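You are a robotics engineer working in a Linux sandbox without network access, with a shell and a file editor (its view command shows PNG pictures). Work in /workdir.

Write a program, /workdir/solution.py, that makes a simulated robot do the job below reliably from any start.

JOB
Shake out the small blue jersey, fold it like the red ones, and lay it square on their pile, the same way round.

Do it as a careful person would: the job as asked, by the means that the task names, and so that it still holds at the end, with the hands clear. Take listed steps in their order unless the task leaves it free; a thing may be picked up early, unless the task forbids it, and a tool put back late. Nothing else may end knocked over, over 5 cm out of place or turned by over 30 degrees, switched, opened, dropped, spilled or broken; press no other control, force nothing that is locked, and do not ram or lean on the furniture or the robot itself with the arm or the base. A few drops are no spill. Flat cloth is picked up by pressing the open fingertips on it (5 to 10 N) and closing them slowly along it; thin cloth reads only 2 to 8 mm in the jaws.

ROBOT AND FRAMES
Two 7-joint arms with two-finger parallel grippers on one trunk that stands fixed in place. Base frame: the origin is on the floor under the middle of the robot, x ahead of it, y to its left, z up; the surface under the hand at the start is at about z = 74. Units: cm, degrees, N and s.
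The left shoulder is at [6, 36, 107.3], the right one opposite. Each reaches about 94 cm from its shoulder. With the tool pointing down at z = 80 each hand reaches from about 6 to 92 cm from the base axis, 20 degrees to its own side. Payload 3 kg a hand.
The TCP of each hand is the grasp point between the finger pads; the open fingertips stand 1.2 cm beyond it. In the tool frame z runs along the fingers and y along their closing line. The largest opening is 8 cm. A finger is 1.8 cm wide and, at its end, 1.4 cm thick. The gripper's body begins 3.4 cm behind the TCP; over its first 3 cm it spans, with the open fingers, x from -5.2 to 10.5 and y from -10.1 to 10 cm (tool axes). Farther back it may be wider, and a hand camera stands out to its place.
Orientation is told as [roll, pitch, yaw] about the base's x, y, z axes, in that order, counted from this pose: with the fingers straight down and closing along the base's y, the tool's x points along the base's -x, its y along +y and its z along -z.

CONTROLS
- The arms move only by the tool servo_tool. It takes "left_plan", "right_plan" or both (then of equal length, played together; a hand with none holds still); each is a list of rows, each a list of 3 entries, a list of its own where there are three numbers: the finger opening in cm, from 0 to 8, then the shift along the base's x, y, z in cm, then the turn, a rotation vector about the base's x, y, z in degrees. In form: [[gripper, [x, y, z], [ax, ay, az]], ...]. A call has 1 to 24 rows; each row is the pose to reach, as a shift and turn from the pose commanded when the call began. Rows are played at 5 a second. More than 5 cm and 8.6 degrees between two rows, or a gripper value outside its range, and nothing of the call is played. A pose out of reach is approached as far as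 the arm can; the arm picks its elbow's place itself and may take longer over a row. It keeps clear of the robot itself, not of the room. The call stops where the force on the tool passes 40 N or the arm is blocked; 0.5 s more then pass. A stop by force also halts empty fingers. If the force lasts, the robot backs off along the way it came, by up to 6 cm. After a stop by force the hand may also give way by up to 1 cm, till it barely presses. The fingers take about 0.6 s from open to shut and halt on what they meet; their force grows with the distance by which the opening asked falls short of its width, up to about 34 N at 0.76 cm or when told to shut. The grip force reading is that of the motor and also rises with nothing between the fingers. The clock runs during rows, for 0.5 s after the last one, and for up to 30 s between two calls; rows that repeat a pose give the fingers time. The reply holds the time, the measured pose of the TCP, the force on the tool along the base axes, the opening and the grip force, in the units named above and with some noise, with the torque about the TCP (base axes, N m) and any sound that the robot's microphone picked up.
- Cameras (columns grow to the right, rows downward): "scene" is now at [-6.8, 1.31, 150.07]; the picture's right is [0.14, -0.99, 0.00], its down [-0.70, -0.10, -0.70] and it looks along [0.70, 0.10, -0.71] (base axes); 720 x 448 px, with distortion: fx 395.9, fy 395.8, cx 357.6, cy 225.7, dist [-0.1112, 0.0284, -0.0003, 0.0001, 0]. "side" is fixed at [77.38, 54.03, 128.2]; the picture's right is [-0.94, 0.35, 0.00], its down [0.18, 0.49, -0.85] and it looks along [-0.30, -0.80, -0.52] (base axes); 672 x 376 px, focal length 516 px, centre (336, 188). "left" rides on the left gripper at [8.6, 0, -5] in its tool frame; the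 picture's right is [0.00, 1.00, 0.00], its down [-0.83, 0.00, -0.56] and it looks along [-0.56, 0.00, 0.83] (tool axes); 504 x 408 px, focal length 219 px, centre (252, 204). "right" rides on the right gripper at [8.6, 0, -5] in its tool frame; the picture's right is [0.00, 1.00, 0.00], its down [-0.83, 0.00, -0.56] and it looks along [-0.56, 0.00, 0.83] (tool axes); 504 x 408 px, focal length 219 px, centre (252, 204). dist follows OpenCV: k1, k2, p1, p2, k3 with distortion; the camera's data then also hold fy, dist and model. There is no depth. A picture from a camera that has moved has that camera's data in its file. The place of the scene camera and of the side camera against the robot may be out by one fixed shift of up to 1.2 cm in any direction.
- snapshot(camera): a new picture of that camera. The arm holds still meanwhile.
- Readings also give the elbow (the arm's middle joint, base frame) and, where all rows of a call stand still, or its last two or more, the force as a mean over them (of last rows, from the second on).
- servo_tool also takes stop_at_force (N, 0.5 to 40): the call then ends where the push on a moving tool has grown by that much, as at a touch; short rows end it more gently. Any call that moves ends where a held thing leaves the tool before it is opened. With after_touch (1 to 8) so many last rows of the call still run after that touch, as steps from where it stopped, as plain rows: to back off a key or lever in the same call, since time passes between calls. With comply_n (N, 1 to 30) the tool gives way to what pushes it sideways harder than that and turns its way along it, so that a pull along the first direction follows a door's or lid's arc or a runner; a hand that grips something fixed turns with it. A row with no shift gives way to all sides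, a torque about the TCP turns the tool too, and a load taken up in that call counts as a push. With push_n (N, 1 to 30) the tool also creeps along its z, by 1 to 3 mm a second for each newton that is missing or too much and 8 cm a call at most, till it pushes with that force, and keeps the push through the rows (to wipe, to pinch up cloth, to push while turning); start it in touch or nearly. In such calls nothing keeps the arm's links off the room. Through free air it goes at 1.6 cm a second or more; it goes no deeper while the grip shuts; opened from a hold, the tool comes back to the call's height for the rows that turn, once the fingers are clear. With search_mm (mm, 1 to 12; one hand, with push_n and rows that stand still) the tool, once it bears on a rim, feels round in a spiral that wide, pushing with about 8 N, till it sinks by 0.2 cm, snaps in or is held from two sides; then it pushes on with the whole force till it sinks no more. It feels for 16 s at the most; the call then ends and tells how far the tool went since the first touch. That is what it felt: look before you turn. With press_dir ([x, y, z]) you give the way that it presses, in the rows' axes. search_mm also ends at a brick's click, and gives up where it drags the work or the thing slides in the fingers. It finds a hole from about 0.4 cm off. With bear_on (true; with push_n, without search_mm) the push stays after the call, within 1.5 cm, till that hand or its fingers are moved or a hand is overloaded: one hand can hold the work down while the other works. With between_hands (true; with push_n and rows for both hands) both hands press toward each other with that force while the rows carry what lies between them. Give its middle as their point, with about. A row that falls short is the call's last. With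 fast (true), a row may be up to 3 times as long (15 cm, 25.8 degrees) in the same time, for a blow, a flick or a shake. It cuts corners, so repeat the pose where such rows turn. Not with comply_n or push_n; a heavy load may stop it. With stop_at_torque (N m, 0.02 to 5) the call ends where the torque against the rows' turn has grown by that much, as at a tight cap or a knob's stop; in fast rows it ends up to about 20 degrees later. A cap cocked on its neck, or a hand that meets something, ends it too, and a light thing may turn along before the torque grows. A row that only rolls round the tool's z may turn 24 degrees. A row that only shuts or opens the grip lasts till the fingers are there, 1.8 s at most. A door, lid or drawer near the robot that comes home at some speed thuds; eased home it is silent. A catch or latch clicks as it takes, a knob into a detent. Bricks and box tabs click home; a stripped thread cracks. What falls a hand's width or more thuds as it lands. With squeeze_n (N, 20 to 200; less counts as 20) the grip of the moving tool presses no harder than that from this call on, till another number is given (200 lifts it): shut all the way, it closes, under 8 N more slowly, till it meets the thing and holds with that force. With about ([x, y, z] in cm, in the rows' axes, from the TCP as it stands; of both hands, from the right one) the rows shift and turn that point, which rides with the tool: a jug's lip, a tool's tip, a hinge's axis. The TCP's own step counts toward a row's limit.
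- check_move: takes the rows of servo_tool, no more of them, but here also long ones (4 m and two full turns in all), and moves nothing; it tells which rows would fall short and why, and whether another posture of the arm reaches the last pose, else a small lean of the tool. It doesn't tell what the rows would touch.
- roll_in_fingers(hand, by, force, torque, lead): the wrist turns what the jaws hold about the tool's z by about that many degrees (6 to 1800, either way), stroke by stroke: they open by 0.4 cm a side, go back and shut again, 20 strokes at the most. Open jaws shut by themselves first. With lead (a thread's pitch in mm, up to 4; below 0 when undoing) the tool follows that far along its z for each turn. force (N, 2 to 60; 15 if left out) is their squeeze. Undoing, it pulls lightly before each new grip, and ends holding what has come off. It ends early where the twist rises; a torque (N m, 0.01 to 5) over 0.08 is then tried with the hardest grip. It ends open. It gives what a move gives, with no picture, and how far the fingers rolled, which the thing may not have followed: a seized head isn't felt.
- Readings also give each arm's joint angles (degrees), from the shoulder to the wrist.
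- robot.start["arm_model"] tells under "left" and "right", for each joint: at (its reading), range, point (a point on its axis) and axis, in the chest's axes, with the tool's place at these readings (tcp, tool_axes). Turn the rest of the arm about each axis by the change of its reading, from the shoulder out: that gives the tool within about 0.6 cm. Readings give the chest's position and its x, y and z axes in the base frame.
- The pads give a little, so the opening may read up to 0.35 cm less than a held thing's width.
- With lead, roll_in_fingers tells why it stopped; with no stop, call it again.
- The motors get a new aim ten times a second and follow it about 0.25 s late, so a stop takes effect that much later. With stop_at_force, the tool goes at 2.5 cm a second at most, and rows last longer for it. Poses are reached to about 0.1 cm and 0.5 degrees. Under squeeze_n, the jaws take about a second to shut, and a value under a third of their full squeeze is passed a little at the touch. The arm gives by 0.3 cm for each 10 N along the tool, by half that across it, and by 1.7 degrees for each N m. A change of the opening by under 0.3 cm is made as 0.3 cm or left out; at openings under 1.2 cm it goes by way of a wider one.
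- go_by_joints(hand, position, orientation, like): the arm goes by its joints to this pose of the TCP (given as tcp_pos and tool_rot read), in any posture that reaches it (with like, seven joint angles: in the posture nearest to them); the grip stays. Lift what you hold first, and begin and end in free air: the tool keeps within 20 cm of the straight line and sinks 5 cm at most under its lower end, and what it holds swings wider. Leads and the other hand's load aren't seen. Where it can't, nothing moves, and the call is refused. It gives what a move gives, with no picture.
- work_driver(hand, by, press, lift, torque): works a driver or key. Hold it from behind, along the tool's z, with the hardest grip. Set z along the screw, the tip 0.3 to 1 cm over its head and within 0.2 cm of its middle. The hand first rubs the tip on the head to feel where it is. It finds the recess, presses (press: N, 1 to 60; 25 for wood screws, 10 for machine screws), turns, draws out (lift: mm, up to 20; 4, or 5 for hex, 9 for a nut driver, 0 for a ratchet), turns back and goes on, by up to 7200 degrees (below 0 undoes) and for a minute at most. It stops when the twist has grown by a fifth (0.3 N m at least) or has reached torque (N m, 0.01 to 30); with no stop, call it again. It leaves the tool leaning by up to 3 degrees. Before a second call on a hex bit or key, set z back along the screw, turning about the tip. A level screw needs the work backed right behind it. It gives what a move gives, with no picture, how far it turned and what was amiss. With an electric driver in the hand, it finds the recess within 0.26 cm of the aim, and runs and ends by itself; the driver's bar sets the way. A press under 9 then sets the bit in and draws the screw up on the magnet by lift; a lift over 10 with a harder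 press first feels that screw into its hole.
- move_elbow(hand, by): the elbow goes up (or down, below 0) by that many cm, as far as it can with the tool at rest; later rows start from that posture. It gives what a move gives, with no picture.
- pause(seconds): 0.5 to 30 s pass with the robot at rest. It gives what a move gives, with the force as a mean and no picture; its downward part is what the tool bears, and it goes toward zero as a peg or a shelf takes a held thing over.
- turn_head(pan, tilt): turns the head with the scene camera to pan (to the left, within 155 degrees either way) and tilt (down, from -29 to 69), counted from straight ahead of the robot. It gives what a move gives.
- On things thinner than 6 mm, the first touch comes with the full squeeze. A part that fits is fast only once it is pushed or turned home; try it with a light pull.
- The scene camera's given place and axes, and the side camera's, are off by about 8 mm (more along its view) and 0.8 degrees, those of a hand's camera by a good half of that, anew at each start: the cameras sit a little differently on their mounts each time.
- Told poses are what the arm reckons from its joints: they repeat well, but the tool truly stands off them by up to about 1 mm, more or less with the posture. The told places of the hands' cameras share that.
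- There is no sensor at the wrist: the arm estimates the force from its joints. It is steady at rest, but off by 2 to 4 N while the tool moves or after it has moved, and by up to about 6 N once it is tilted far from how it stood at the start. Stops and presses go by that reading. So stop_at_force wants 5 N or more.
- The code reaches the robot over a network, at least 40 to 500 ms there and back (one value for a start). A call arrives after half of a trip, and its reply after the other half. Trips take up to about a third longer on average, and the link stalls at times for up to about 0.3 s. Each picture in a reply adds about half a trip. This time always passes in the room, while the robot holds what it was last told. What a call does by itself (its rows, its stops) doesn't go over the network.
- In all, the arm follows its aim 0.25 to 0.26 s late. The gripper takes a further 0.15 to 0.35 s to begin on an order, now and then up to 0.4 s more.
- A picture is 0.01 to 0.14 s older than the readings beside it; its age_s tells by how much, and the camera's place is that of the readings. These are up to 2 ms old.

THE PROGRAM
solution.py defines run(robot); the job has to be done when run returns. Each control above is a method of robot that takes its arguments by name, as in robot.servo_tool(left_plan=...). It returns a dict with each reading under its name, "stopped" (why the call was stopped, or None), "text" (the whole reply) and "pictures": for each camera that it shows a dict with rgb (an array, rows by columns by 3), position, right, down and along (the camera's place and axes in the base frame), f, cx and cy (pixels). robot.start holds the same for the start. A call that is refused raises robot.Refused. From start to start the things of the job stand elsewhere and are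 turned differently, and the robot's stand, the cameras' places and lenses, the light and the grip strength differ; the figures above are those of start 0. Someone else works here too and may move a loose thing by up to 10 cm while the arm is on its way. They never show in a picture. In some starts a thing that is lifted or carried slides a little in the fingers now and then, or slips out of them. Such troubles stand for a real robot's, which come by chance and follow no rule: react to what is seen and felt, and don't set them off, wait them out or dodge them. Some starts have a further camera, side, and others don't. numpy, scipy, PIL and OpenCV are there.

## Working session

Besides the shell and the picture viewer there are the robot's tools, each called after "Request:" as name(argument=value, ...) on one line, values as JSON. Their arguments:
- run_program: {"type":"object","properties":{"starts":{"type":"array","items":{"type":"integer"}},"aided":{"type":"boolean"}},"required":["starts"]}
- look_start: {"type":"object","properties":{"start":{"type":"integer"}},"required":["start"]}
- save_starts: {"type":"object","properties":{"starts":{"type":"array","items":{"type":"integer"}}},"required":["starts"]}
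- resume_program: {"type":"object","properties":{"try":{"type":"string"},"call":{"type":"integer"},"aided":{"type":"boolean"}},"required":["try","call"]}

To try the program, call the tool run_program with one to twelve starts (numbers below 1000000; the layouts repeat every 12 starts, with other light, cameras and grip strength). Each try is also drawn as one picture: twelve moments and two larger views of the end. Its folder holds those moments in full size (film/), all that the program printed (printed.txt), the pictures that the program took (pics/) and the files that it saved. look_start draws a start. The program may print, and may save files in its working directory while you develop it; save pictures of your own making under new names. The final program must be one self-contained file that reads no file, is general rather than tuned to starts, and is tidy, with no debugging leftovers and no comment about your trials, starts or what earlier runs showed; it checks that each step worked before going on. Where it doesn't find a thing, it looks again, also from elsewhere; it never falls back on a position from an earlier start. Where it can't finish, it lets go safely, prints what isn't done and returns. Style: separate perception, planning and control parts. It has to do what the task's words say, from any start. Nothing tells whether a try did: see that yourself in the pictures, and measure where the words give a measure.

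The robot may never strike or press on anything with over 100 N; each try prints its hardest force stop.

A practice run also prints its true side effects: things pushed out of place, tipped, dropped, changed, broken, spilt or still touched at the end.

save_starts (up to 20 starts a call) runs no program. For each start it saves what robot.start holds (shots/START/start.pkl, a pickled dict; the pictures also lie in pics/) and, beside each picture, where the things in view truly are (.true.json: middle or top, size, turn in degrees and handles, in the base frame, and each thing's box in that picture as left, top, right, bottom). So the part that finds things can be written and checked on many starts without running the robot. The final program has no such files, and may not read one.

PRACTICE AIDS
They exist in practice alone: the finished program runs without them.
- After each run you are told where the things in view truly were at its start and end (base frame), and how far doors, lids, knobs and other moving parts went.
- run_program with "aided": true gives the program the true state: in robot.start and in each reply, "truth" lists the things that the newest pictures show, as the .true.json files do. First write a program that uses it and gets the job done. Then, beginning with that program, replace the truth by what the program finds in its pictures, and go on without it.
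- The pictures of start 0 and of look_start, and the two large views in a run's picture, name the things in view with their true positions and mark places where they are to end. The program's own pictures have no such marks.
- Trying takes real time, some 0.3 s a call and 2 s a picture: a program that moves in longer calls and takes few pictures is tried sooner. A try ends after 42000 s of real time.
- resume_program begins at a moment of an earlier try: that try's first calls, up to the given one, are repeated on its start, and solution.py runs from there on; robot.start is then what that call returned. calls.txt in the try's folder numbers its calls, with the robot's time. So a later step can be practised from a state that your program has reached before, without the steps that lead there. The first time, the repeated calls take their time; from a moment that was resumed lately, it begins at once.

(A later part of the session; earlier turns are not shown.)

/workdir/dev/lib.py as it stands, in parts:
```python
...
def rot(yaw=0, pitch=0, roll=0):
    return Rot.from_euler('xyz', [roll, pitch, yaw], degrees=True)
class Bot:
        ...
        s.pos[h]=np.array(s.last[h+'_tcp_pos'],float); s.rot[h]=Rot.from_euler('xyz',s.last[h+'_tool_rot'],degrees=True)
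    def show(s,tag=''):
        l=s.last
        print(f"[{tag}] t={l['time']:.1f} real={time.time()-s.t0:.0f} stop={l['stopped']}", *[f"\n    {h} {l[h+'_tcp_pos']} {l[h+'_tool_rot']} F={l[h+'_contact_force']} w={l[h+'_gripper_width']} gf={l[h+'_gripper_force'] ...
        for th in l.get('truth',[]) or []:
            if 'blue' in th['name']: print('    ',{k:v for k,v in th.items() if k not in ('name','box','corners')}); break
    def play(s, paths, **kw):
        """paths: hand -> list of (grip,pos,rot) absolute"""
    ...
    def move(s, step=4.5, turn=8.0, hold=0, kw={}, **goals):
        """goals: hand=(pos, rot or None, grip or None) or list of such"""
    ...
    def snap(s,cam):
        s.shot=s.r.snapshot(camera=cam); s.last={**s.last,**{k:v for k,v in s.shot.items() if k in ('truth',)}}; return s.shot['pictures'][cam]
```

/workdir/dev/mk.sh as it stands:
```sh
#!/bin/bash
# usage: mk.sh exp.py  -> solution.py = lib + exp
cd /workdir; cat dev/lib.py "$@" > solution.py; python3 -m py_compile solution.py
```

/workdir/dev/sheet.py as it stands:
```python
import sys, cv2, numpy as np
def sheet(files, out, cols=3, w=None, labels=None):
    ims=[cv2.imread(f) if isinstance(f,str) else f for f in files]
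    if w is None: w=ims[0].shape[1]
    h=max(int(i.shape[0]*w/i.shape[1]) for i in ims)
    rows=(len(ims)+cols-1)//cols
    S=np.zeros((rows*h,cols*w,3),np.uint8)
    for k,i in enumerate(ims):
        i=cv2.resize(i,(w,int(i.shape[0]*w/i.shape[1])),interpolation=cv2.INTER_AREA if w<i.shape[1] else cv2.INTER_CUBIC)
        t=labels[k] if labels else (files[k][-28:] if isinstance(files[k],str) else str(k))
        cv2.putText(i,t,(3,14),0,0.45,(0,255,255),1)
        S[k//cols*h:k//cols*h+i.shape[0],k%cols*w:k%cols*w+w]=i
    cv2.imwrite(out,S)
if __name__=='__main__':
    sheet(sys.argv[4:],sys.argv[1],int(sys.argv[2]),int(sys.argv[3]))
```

Request:
run_program(starts=[0])

```text
start 0: the program ran to its end; ended at 25 s after 15 calls; force stops 0; side effects: none; picture: runs/003_start0/film.png
truly, at the start (base frame, cm): small blue jersey middle [69.5, 1.0, 76.2], its own corners (two of the hem, then the upper outer ends) [[63.6, -0.8, 74.2], [62.0, 4.6, 74.2], [71.2, 4.2, 75.4], [76.9, 1.1, 75.7]], the middle of its top edge [68.2, 13.1, 74.2], 20% lying open; folded red jersey middle [67.5, -40.6, 77.8], turned -89.0 degrees; folded red jersey middle [67.0, -41.0, 75.3], turned -91.0 degrees
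truly, at the end (base frame, cm): small blue jersey middle [69.5, 1.0, 76.2], its own corners (two of the hem, then the upper outer ends) [[63.6, -0.8, 74.2], [62.0, 4.6, 74.2], [71.2, 4.2, 75.4], [76.9, 1.1, 75.7]], the middle of its top edge [68.2, 13.1, 74.2], 20% lying open; folded red jersey middle [67.5, -40.6, 77.8], turned -89.0 degrees; folded red jersey middle [67.0, -41.0, 75.3], turned -91.0 degrees
0] F=[-0.2, 0.1, -1.2] w=8.0 gf=0.2
[b] t=5.7 real=10 stop=None 
    left [60.01, 30.02, 105.01] [0.0, 0.1, 0.0] F=[0.5, -2.2, 1.1] w=8.0 gf=0.0 
    right [71.63, -41.02, 87.41] [0.2, 38.2, 0.2] F=[-1.0, -0.3, -3.3] w=8.0 gf=0.1
[b] t=8.2 real=17 stop=None 
    left [60.02, 30.03, 105.0] [0.0, 0.1, 0.0] F=[0.4, -1.4, 0.7] w=8.0 gf=0.0 
    right [59.96, -40.9, 84.09] [0.1, 0.1, 0.0] F=[1.0, 0.2, -0.5] w=8.0 gf=0.0
[b] t=12.6 real=25 stop=None 
    left [59.97, 30.03, 105.02] [0.0, 0.1, 0.0] F=[1.5, -1.9, 0.3] w=8.0 gf=0.0 
    right [66.95, -28.99, 83.05] [-0.2, 0.1, -90.2] F=[-0.2, 0.5, -0.8] w=8.0 gf=0.0
[b] t=17.2 real=34 stop=None 
    left [59.97, 30.06, 105.01] [0.0, 0.1, 0.0] F=[0.3, -0.6, 0.2] w=8.0 gf=0.0 
    right [66.81, -1.06, 88.53] [-2.2, 32.2, -7.3] F=[0.7, 0.7, -2.3] w=8.0 gf=0.1
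[b] t=20.6 real=41 stop=None 
    left [59.98, 30.04, 105.0] [0.0, 0.1, 0.0] F=[0.5, -0.2, -0.6] w=8.0 gf=0.0 
    right [50.04, -20.07, 79.98] [0.4, -0.2, 0.2] F=[0.1, 0.1, -1.2] w=8.0 gf=0.0
[touch] t=23.7 real=47 stop=stopped in row 11 (right hand): the force on the tool changed by as much as was asked; the commanded pose now lies on the row's line, as far along as the tool got 
    left [59.98, 30.03, 105.01] [0.0, 0.1, 0.0] F=[1.3, -0.1, -0.4] w=8.0 gf=0.0 
    right [50.01, -20.0, 75.23] [0.2, 0.0, 0.2] F=[-1.1, -0.5, 1.0] w=8.0 gf=0.0
time: 23.7
left_tcp_pos: [59.98, 30.03, 105.01]
left_tool_rot: [0.0, 0.1, 0.0]
left_contact_force: [1.3, -0.1, -0.4]
left_wrist_torque: [0.03, -0.01, 0.11]
left_gripper_width: 8.0
left_gripper_force: 0.0
left_joint angles: [9.1, 0.5, -2.8, 121.1, 0.0, 58.5, 6.3]
left_elbow: [14.5, 35.0, 138.81]
right_tcp_pos: [50.01, -20.0, 75.23]
right_tool_rot: [0.2, 0.0, 0.2]
right_contact_force: [-1.1, -0.5, 1.0]
right_wrist_torque: [-0.08, -0.03, -0.06]
right_gripper_width: 8.0
right_gripper_force: 0.0
right_joint angles: [13.2, 27.3, 5.0, 140.4, -9.7, 12.6, 26.8]
right_elbow: [27.09, -30.3, 131.62]
right joints allow a turn about the tool's z of: [140.0, -280.0]
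chest position: [0.0, 0.0, 107.32]
chest axes: [[1.0, 0.0, 0.0], [0.0, 1.0, 0.0], [0.0, 0.0, 1.0]]
head pan, tilt: [7.8, 45.3]
stopped in row 11 (right hand): the force on the tool changed by as much as was asked; the commanded pose now lies on the row's line, as far along as the tool got
[b] t=25.3 real=50 stop=None 
    left [59.99, 30.02, 105.0] [0.0, 0.1, 0.0] F=[0.7, 0.2, -0.4] w=8.0 gf=0.2 
    right [49.96, -20.06, 89.96] [-0.2, 0.1, -0.4] F=[0.9, 0.9, -0.8] w=8.0 gf=0.0
```

```bash
cd /workdir; ls runs/003_start0 runs/003_start0/*/; head -20 runs/003_start0/printed.txt | cut -c1-250; cat runs/003_start0/calls.txt | cut -c1-150; python3 dev/sheet.py view/a.png 3 660 runs/003_start0/pics/00[1-9]*right.png
```

```text
runs/003_start0:
calls.txt
film
film.png
pics
printed.txt
solution.py

runs/003_start0/film/:
00_0s.png
01_0s.png
02_6s.png
03_6s.png
04_6s.png
05_13s.png
06_13s.png
07_21s.png
08_21s.png
09_21s.png
10_25s.png
11_25s.png

runs/003_start0/pics/:
000_left.json
000_left.png
000_right.json
000_right.png
000_scene.json
000_scene.png
000_side.json
000_side.png
002_right.json
002_right.png
004_right.json
004_right.png
007_right.json
007_right.png
009_right.json
009_right.png
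012_right.json
012_right.png
014_right.json
014_right.png
[start] t=0.0 real=0 stop=None 
    left [51.24, 17.82, 107.97] [0.0, 0.1, 0.0] F=[0.0, 0.0, 0.0] w=8.0 gf=0.0 
    right [63.31, -26.02, 99.8] [0.0, 0.0, 0.0] F=[0.0, 0.0, 0.0] w=8.0 gf=0.1
[a] t=1.8 real=3 stop=None 
    left [60.0, 30.02, 105.0] [0.0, 0.2, 0.0] F=[0.7, -1.4, 0.2] w=8.0 gf=0.0 
    right [73.98, -41.08, 97.91] [0.1, 20.3, 0.0] F=[2.0, 0.1, -2.2] w=8.0 gf=0.0
time: 1.8
left_tcp_pos: [60.0, 30.02, 105.0]
left_tool_rot: [0.0, 0.2, 0.0]
left_contact_force: [0.7, -1.4, 0.2]
left_wrist_torque: [0.03, 0.0, -0.03]
left_gripper_width: 8.0
left_gripper_force: 0.0
left_joint angles: [9.1, 0.5, -2.8, 121.1, 0.1, 58.5, 6.3]
left_elbow: [14.51, 35.0, 138.81]
right_tcp_pos: [73.98, -41.08, 97.91]
right_tool_rot: [0.1, 20.3, 0.0]
right_contact_force: [2.0, 0.1, -2.2]
right_wrist_torque: [-0.06, 0.22, 0.04]
right_gripper_width: 8.0
1 1.8 s servo_tool
2 2.2 s snapshot
3 3.8 s servo_tool
4 4.2 s snapshot
5 5.7 s servo_tool
6 6.0 s snapshot
7 8.2 s servo_tool
8 8.6 s snapshot
9 12.6 s servo_tool
10 12.9 s snapshot
11 17.2 s servo_tool
12 17.6 s snapshot
13 20.6 s servo_tool
14 23.7 s servo_tool
15 25.3 s servo_tool
```

View /workdir/view/a.png

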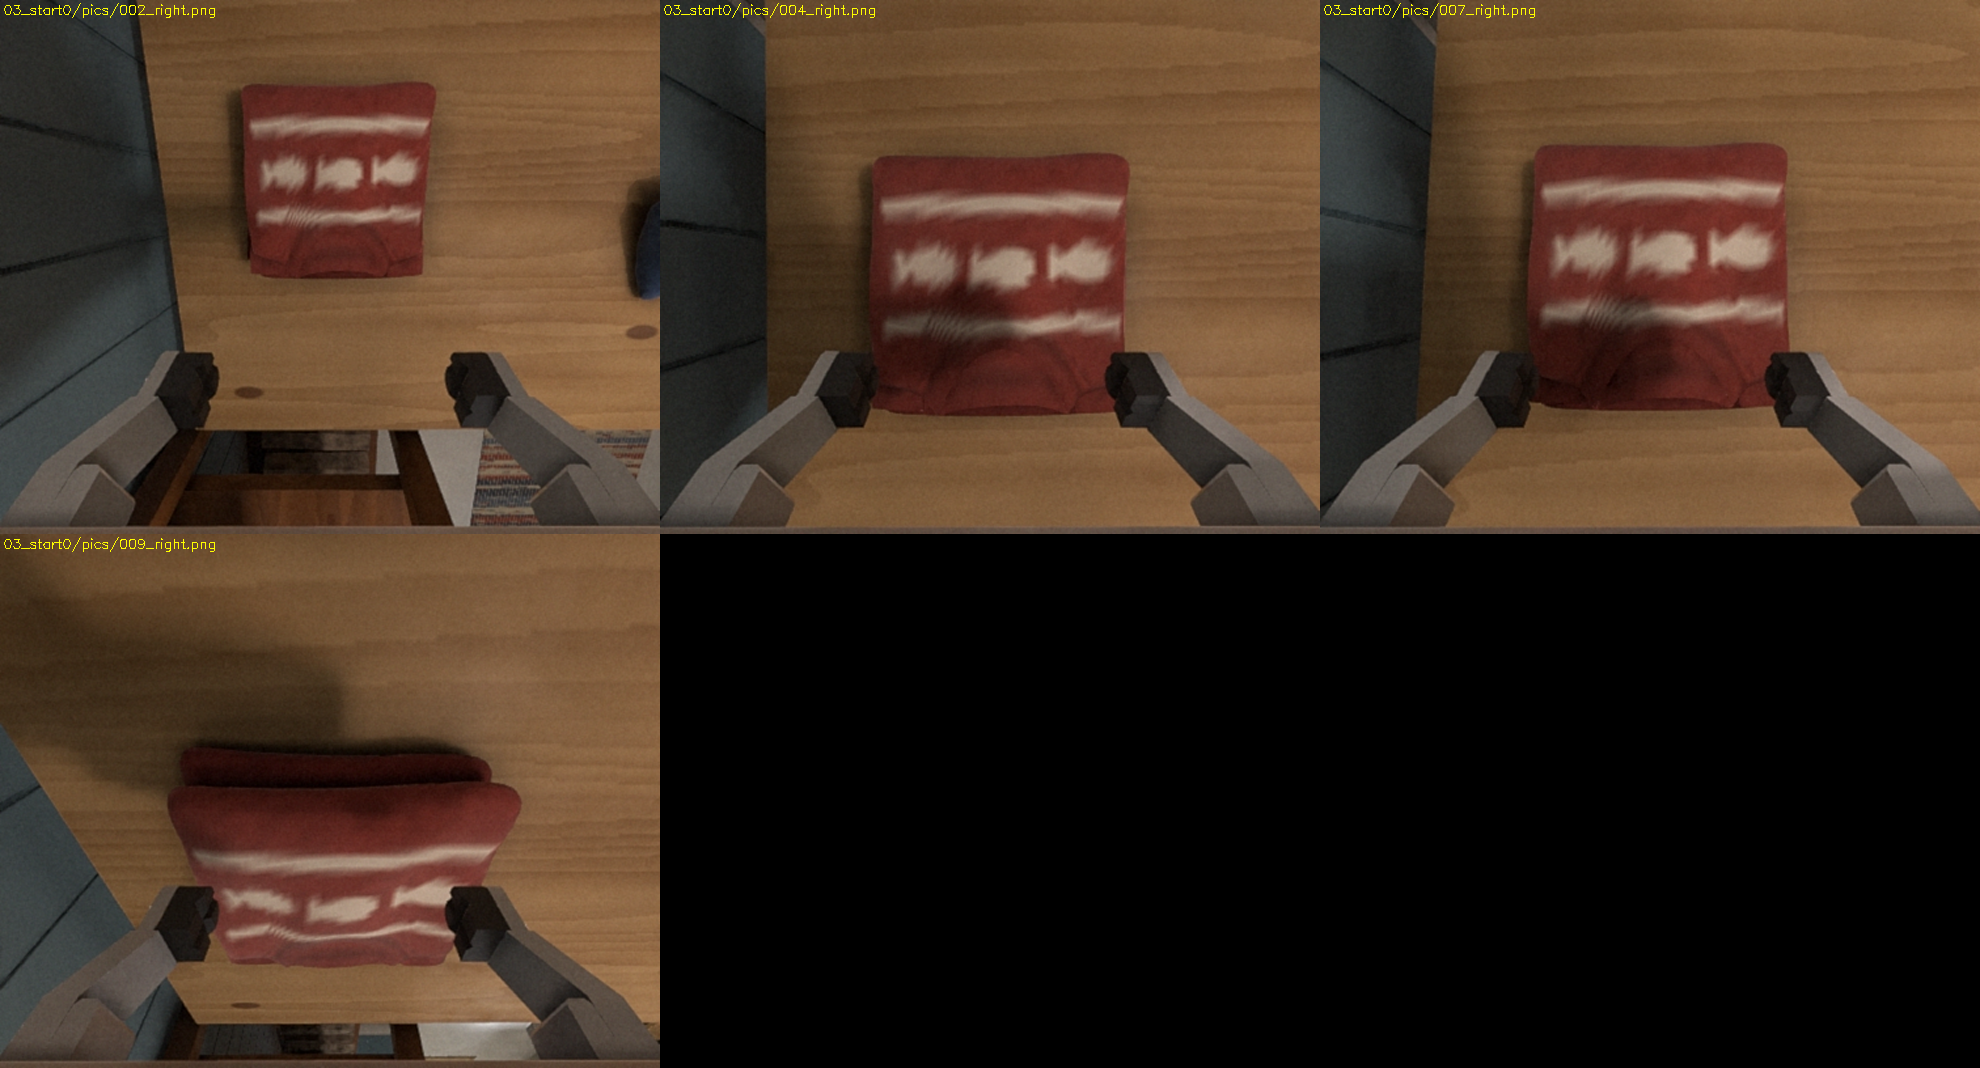

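```bash
cd /workdir; python3 dev/sheet.py view/a.png 2 900 runs/003_start0/pics/01[1-9]*right.png
```

```text
(no output)
```

View /workdir/view/a.png

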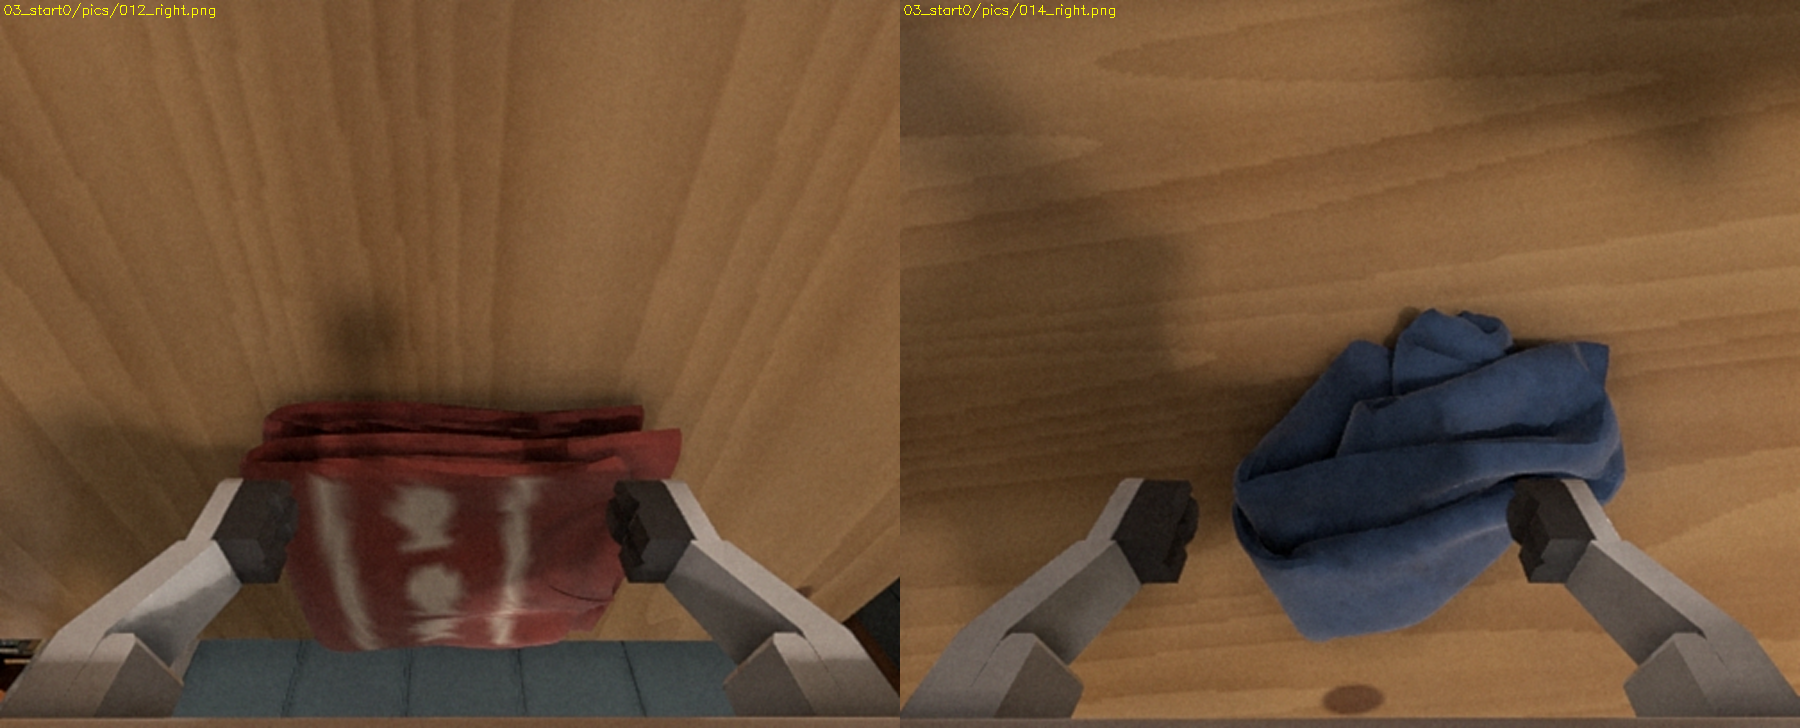

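View /workdir/runs/003_start0/film.png

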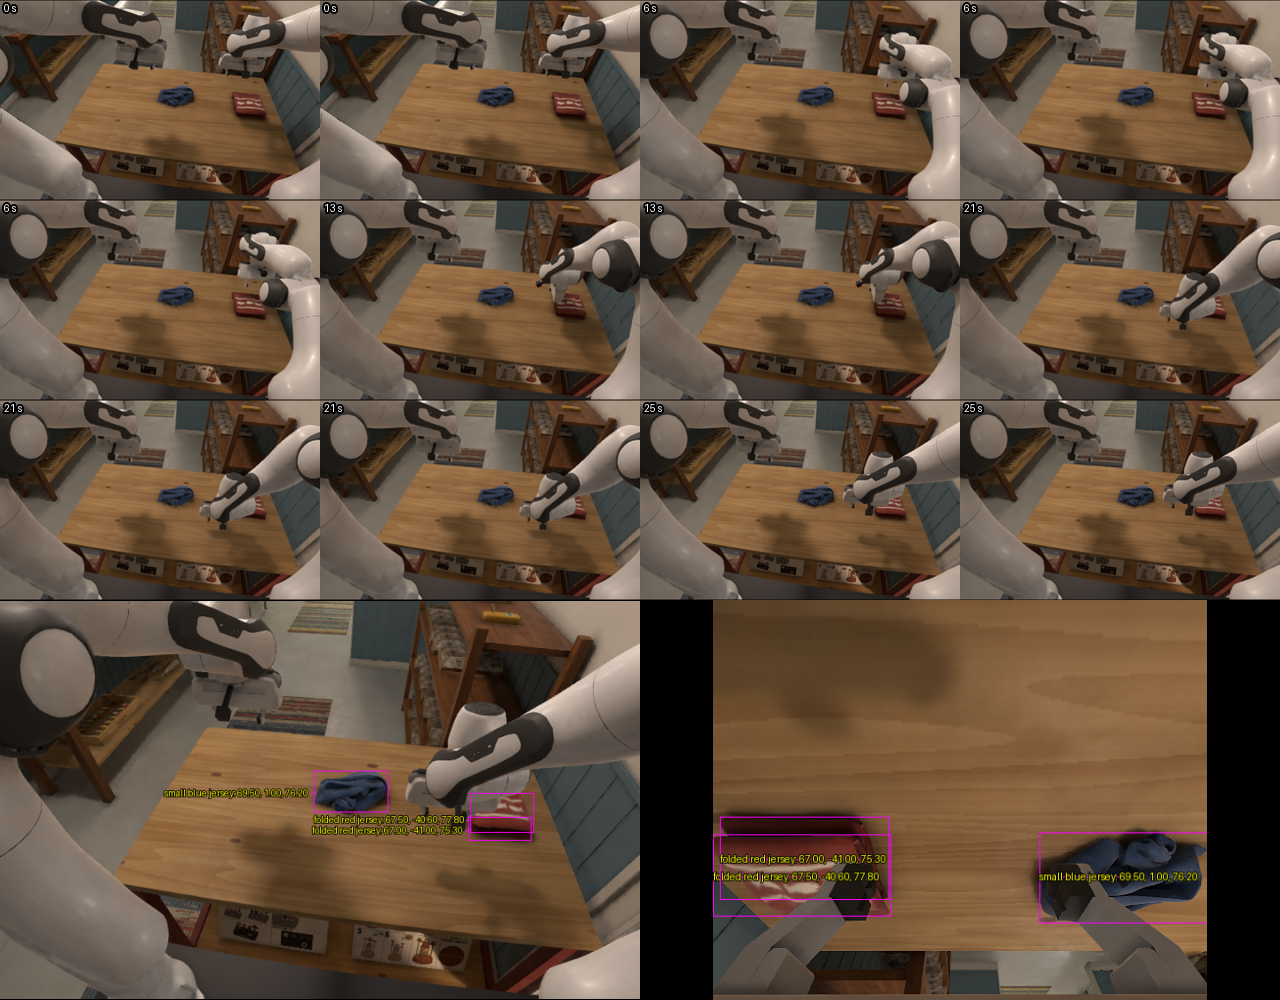

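```bash
cd /workdir; cat >> dev/lib.py <<'E'
    def pinch(s,h,xy,yaw=0,w=4.0,z0=80,force=7,r=None):
        r=rot(yaw) if r is None else r
        s.move(**{h:([xy[0],xy[1],z0],r,w)})
        s.move(**{h:([xy[0],xy[1],74.0],r,w)},step=0.5,kw=dict(stop_at_force=6)); s.show('touch')
        n=8
        s.play({h:[(w*max(0,1-(i+1)/n),s.pos[h],s.rot[h]) for i in range(n+2)]},push_n=force); s.show('pinched')
def blue(b):
    return [t for t in b.last['truth'] if 'blue' in t['name']][0]
E
cat > dev/e2.py <<'E'
def run(robot):
    b=Bot(robot)
    b.move(left=([55,35,105],rot()), right=([66,6,92],rot()))
    b.pinch('right',[67.5,11],yaw=0,w=5,z0=83)
    b.move(right=[([67.5,11,100],),([55,0,125],)],step=3); b.show('up')
    b.snap('scene'); b.snap('side'); b.snap('left'); b.show('up')
    b.move(right=([55,0,125],rot(90)),left=([55,35,105],rot(-90,-40))); b.show('up')
    b.snap('scene'); b.snap('side'); b.snap('left'); b.show('up')
E
dev/mk.sh dev/e2.py
```

```text
(no output)
```

Request:
run_program(starts=[0], aided=true)

```text
start 0: the program ran to its end; ended at 28 s after 12 calls; force stops 0; side effects: js jersey is still touched; picture: runs/004_start0/film.png
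truly, at the start (base frame, cm): small blue jersey middle [69.5, 1.0, 76.2], its own corners (two of the hem, then the upper outer ends) [[63.6, -0.8, 74.2], [62.0, 4.6, 74.2], [71.2, 4.2, 75.4], [76.9, 1.1, 75.7]], the middle of its top edge [68.2, 13.1, 74.2], 20% lying open; folded red jersey middle [67.5, -40.6, 77.8], turned -89.0 degrees; folded red jersey middle [67.0, -41.0, 75.3], turned -91.0 degrees
truly, at the end (base frame, cm): small blue jersey middle [55.5, 0.7, 104.5], its own corners (two of the hem, then the upper outer ends) [[60.4, 1.0, 83.5], [58.0, -0.5, 86.0], [53.2, -5.9, 114.2], [50.3, 4.8, 110.6]], the middle of its top edge [54.2, 0.0, 122.9], 9% lying open
[touch] t=8.0 real=53 stop=stopped in row 16 (right hand): the force on the tool changed by as much as was asked; the commanded pose now lies on the row's line, as far along as the tool got 
    left [54.96, 35.07, 105.0] [0.0, 0.1, 0.0] F=[0.2, -2.7, 1.0] w=8.0 gf=0.0 
    right [67.56, 11.05, 76.2] [-0.2, -0.1, 0.0] F=[0.4, 0.3, 1.6] w=4.99 gf=0.2
     {'centre': [69.6, 1.3, 75.9], 'top_z': 80.2, 'own_corners': [[63.6, -0.7, 74.2], [61.8, 4.5, 74.2], [71.2, 4.4, 75.2], [77.1, 1.1, 75.7]], 'lies_open': 0.2, 'neck': [68.5, 13.7, 74.2]}
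[pinched] t=16.7 real=221 stop=None 
    left [54.97, 35.06, 105.0] [0.0, 0.1, 0.0] F=[0.3, -2.5, 0.9] w=8.0 gf=0.1 
    right [67.6, 10.94, 75.88] [0.0, -0.2, -0.1] F=[0.9, -2.0, 7.0] w=0.64 gf=5.0
     {'centre': [69.4, 1.9, 75.9], 'top_z': 80.1, 'own_corners': [[63.5, -0.5, 74.2], [61.5, 4.8, 74.2], [71.1, 5.5, 75.0], [77.0, 1.8, 75.4]], 'lies_open': 0.2, 'neck': [68.3, 12.6, 74.3]}
[up] t=21.5 real=297 stop=None 
    left [55.0, 35.08, 104.98] [0.0, 0.1, 0.0] F=[0.5, -2.0, 0.6] w=8.0 gf=0.0 
    right [54.87, 0.03, 124.7] [0.0, 0.0, 0.0] F=[1.0, 0.8, -0.2] w=0.41 gf=34.4
     {'centre': [55.0, -1.4, 104.7], 'top_z': 125.5, 'own_corners': [[54.9, -7.2, 84.0], [52.9, -5.1, 86.2], [49.1, 1.5, 114.4], [59.3, 4.3, 110.6]], 'lies_open': 0.09, 'neck': [54.9, 0.7, 122.9]}
[up] t=21.5 real=317 stop=None 
    left [55.0, 35.08, 104.98] [0.0, 0.1, 0.0] F=[0.5, -2.0, 0.6] w=8.0 gf=0.0 
    right [54.87, 0.03, 124.7] [0.0, 0.0, 0.0] F=[1.0, 0.8, -0.2] w=0.41 gf=34.4
     {'centre': [55.7, -0.3, 104.7], 'top_z': 125.5, 'own_corners': [[56.3, -4.8, 83.5], [54.2, -2.3, 86.0], [49.4, 2.2, 114.5], [59.9, 4.8, 110.8]], 'lies_open': 0.09, 'neck': [54.9, 0.7, 122.9]}
[up] t=26.4 real=369 stop=None 
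    left [54.96, 35.11, 105.0] [0.4, -40.1, -90.4] F=[0.6, -0.9, 0.1] w=8.0 gf=0.0 
    right [54.86, 0.03, 124.7] [0.0, 0.1, 89.8] F=[0.7, 0.0, -1.2] w=0.38 gf=33.7
     {'centre': [55.5, 0.6, 104.6], 'top_z': 125.4, 'own_corners': [[60.4, 1.1, 83.5], [58.2, -0.4, 86.0], [53.3, -5.9, 114.2], [50.2, 4.6, 110.7]], 'lies_open': 0.09, 'neck': [54.1, -0.1, 122.9]}
[up] t=26.4 real=401 stop=None 
    left [54.96, 35.11, 105.0] [0.4, -40.1, -90.4] F=[0.6, -0.9, 0.1] w=8.0 gf=0.0 
    right [54.86, 0.03, 124.7] [0.0, 0.1, 89.8] F=[0.7, 0.0, -1.2] w=0.38 gf=33.7
     {'centre': [55.5, 0.7, 104.5], 'top_z': 125.4, 'own_corners': [[60.5, 0.9, 83.5], [57.9, -0.5, 86.0], [53.1, -5.8, 114.2], [50.4, 4.9, 110.6]], 'lies_open': 0.09, 'neck': [54.2, 0.0, 122.9]}
```

```bash
cd /workdir; ls runs/004_start0/pics/*.png; python3 dev/sheet.py view/a.png 3 660 $(ls runs/004_start0/pics/*.png | grep -v 000_)
```

```text
runs/004_start0/pics/000_left.png
runs/004_start0/pics/000_right.png
runs/004_start0/pics/000_scene.png
runs/004_start0/pics/000_side.png
runs/004_start0/pics/008_scene.png
runs/004_start0/pics/009_side.png
runs/004_start0/pics/010_left.png
runs/004_start0/pics/012_scene.png
runs/004_start0/pics/013_side.png
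runs/004_start0/pics/014_left.png
```

View /workdir/view/a.png

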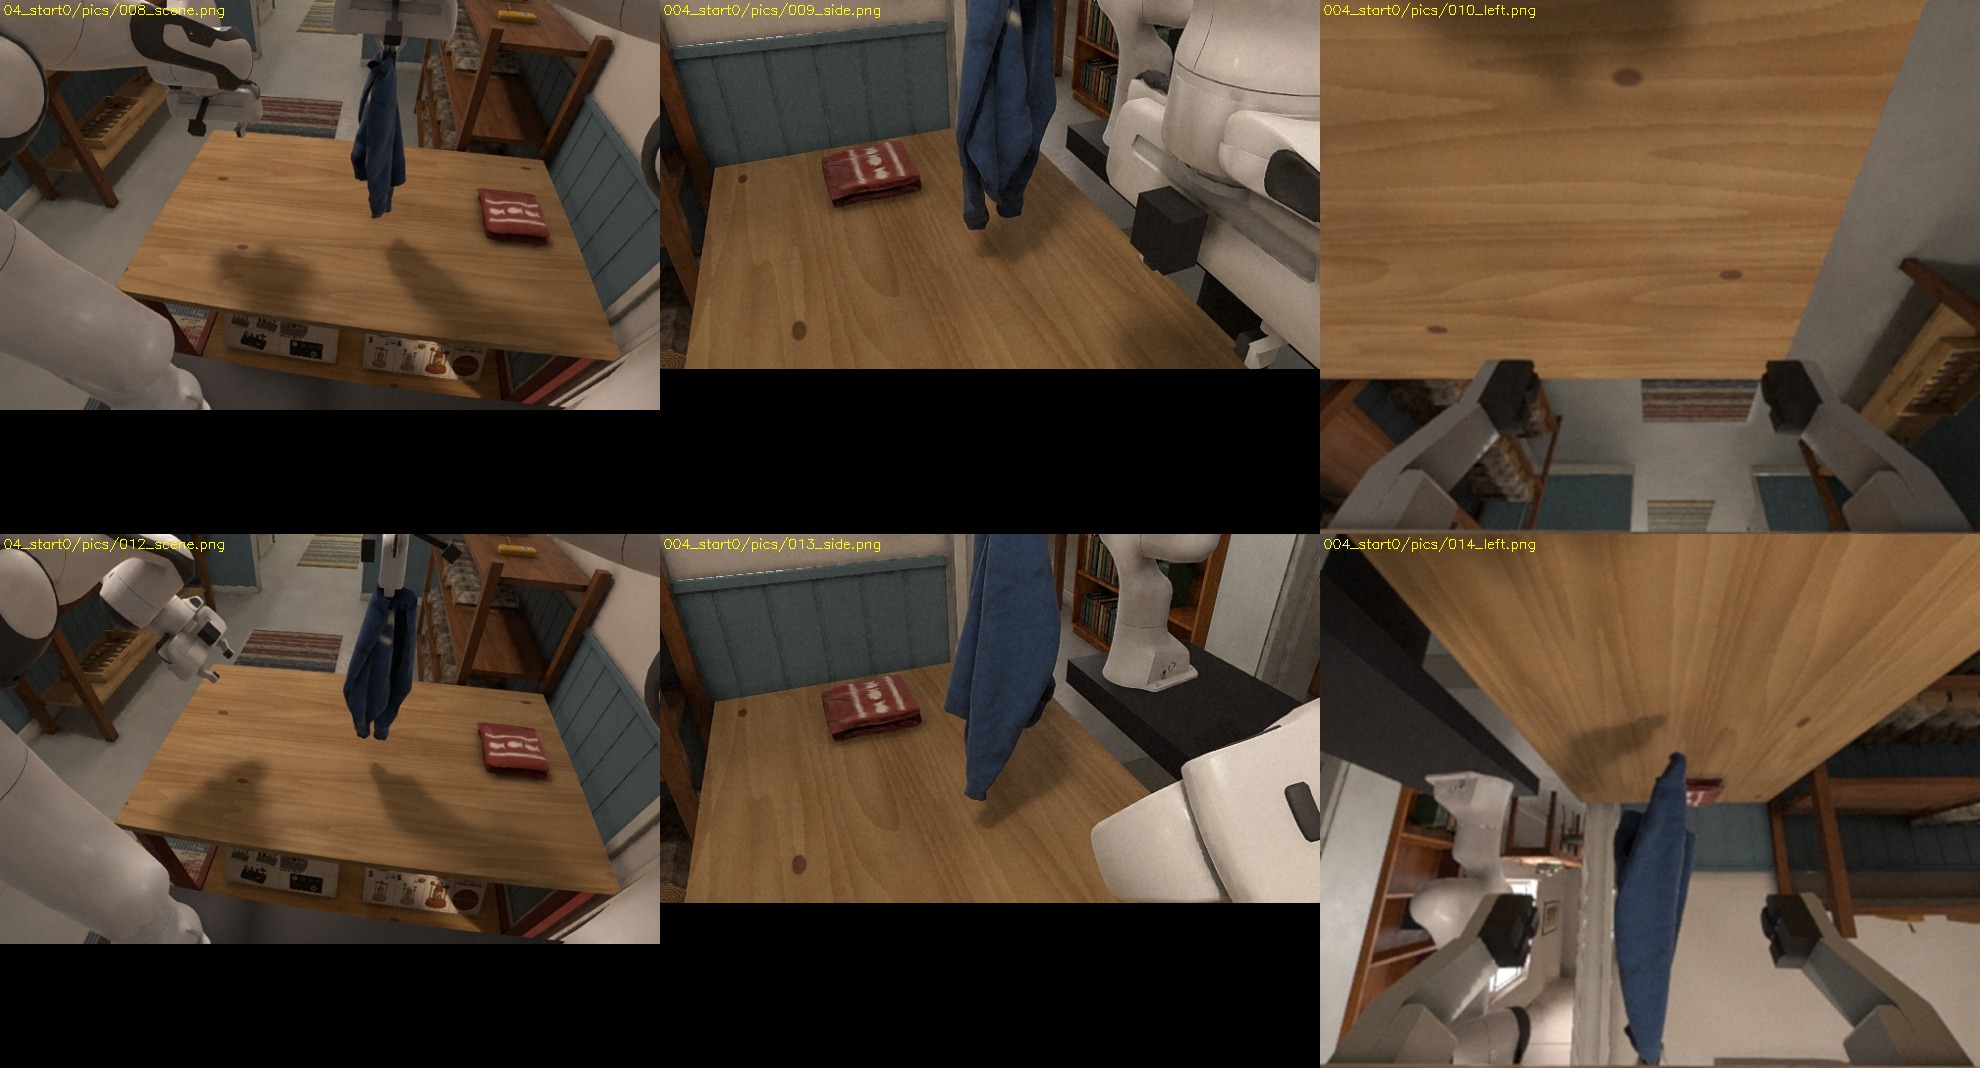

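```bash
cd /workdir; which gcc g++ cc clang tcc rustc go; python3 -m pip list 2>/dev/null | head -40; cat runs/004_start0/calls.txt; ls -la --time-style=full-iso runs/004_start0 runs/004_start0/pics | cut -c30-120 | head -40
```

```text
1 2.3 s servo_tool
2 3.8 s servo_tool
3 8.0 s servo_tool
4 16.7 s servo_tool
5 21.5 s servo_tool
6 21.8 s snapshot
7 22.4 s snapshot
8 22.8 s snapshot
9 26.4 s servo_tool
10 26.7 s snapshot
11 27.2 s snapshot
12 27.7 s snapshot


096 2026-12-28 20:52:51.433766138 +0000 .
096 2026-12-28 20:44:39.417748155 +0000 ..
228 1970-01-01 00:00:00.000000000 +0000 calls.txt
096 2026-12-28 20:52:51.425766138 +0000 film
153 1970-01-01 00:00:00.000000000 +0000 film.png
096 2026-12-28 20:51:21.184837708 +0000 pics
500 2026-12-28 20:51:21.193762840 +0000 printed.txt
184 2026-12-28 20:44:39.420729435 +0000 solution.py



96 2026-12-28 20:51:21.184837708 +0000 .
96 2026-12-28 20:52:51.433766138 +0000 ..
93 1970-01-01 00:00:00.000000000 +0000 000_left.json
35 1970-01-01 00:00:00.000000000 +0000 000_left.png
96 1970-01-01 00:00:00.000000000 +0000 000_right.json
43 1970-01-01 00:00:00.000000000 +0000 000_right.png
72 1970-01-01 00:00:00.000000000 +0000 000_scene.json
04 1970-01-01 00:00:00.000000000 +0000 000_scene.png
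94 1970-01-01 00:00:00.000000000 +0000 000_side.json
40 1970-01-01 00:00:00.000000000 +0000 000_side.png
72 1970-01-01 00:00:00.000000000 +0000 008_scene.json
67 1970-01-01 00:00:00.000000000 +0000 008_scene.png
94 1970-01-01 00:00:00.000000000 +0000 009_side.json
77 1970-01-01 00:00:00.000000000 +0000 009_side.png
95 1970-01-01 00:00:00.000000000 +0000 010_left.json
53 1970-01-01 00:00:00.000000000 +0000 010_left.png
72 1970-01-01 00:00:00.000000000 +0000 012_scene.json
95 1970-01-01 00:00:00.000000000 +0000 012_scene.png
94 1970-01-01 00:00:00.000000000 +0000 013_side.json
99 1970-01-01 00:00:00.000000000 +0000 013_side.png
95 1970-01-01 00:00:00.000000000 +0000 014_left.json
64 1970-01-01 00:00:00.000000000 +0000 014_left.pngwhich: no gcc in (/usr/local/sbin:/usr/local/bin:/usr/sbin:/usr/bin:/sbin:/bin)
which: no g++ in (/usr/local/sbin:/usr/local/bin:/usr/sbin:/usr/bin:/sbin:/bin)
which: no cc in (/usr/local/sbin:/usr/local/bin:/usr/sbin:/usr/bin:/sbin:/bin)
which: no clang in (/usr/local/sbin:/usr/local/bin:/usr/sbin:/usr/bin:/sbin:/bin)
which: no tcc in (/usr/local/sbin:/usr/local/bin:/usr/sbin:/usr/bin:/sbin:/bin)
which: no rustc in (/usr/local/sbin:/usr/local/bin:/usr/sbin:/usr/bin:/sbin:/bin)
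which: no go in (/usr/local/sbin:/usr/local/bin:/usr/sbin:/usr/bin:/sbin:/bin)
```

```bash
cd /workdir
python3 - <<'E'
import re
s=open('dev/lib.py').read()
i=s.index('    def pinch'); j=s.index('def blue')
s=s[:i]+'''    def pinch(s,h,xy,yaw=0,w=4.0,z0=77.5,force=7,r=None):
        r=rot(yaw) if r is None else r
        s.move(**{h:[([xy[0],xy[1],max(z0+4,min(s.pos[h][2],88))],r,w),([xy[0],xy[1],z0],r,w)]})
        s.move(**{h:([xy[0],xy[1],74.0],r,w)},step=0.5,kw=dict(stop_at_force=5)); s.show('touch',h)
        s.play({h:[(g,s.pos[h],s.rot[h]) for g in (w,w/2,0)]},push_n=force); s.show('pinched',h)
'''+s[j:]
s=s.replace("def show(s,tag=''):","def show(s,tag='',only=None):").replace("""gf={l[h+'_gripper_force']}" for h in ('left','right')])""","""gf={l[h+'_gripper_force']}" for h in ('left','right') if only in (None,h)])""").replace("stop={l['stopped']}","stop={(l['stopped'] or '')[:60]}")
open('dev/lib.py','w').write(s)
E
cat > dev/e3.py <<'E'
def run(robot):
    b=Bot(robot); A=abs(b.pos['left'][0]-51.24)<0.1
    t=blue(b); c=np.array(t['centre'])
    b.move(left=([52,32,100],rot()))
    if A:
        n=np.array(t['neck']); p=n+(c-n)/np.linalg.norm(c-n)*2.2
        b.pinch('right',p[:2],0,w=5,z0=80)
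        b.move(right=[([p[0],p[1],100],),([72,-3,119],)],hold=3); b.snap('scene'); b.show('up')
        b.move(right=[([70,-3,113],),([40,-3,80],),([38,-3,78],None,4),([42,-25,100],)]); b.show('laid')
        b.move(left=([76,0,92],rot(0,20))); b.snap('left'); b.snap('scene'); b.show('laid')
        H=np.array(blue(b)['own_corners'][:2]); H=H[np.argsort(-H[:,1])]
        b.pinch('left',H[0,:2]+[-1.2,0],0,w=3.5)
        b.move(left=([H[0,0]-2,H[0,1]+15,82],)); b.snap('scene'); b.show('aside')
    else:
        H=np.array(t['own_corners'][:2]); p=H[1,:2]+[1,0]
        b.move(right=([50,-25,100],rot()))
        b.pinch('left',p,0,w=3.5,z0=79)
        b.move(left=[([p[0],p[1],100],),([55,-10,127],)],hold=3); b.snap('scene'); b.snap('side'); b.show('up')
        b.move(left=[([55,-8,120],),([55,30,82],)]); b.show('laid')
        b.move(right=([64,-3,98],rot(0,25))); b.snap('right'); b.snap('scene'); b.show('laid')
    H=np.array(blue(b)['own_corners'][:2]); p=H[np.argmax(np.linalg.norm(H-b.pos['left'],axis=1))]
    c=np.array(blue(b)['centre']); p=p+(c-p)/np.linalg.norm(c-p)*1.2
    b.pinch('right',p[:2],0,w=3.5)
    b.move(left=([55,13,120],),right=([55,-13,120],),hold=3); b.snap('scene'); b.snap('side'); b.show('stretched')
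    b.move(left=[([78,13,114],),([40,13,79],)],right=[([78,-13,114],),([40,-13,79],)]); b.show('dragged')
    b.move(left=[(None,None,4),([42,25,100],)],right=[(None,None,4),([42,-10,90],),([66,0,108],rot(0,20),8)]); b.snap('right'); b.snap('scene'); b.show('end')
E
dev/mk.sh dev/e3.py
```

```text
(no output)
```

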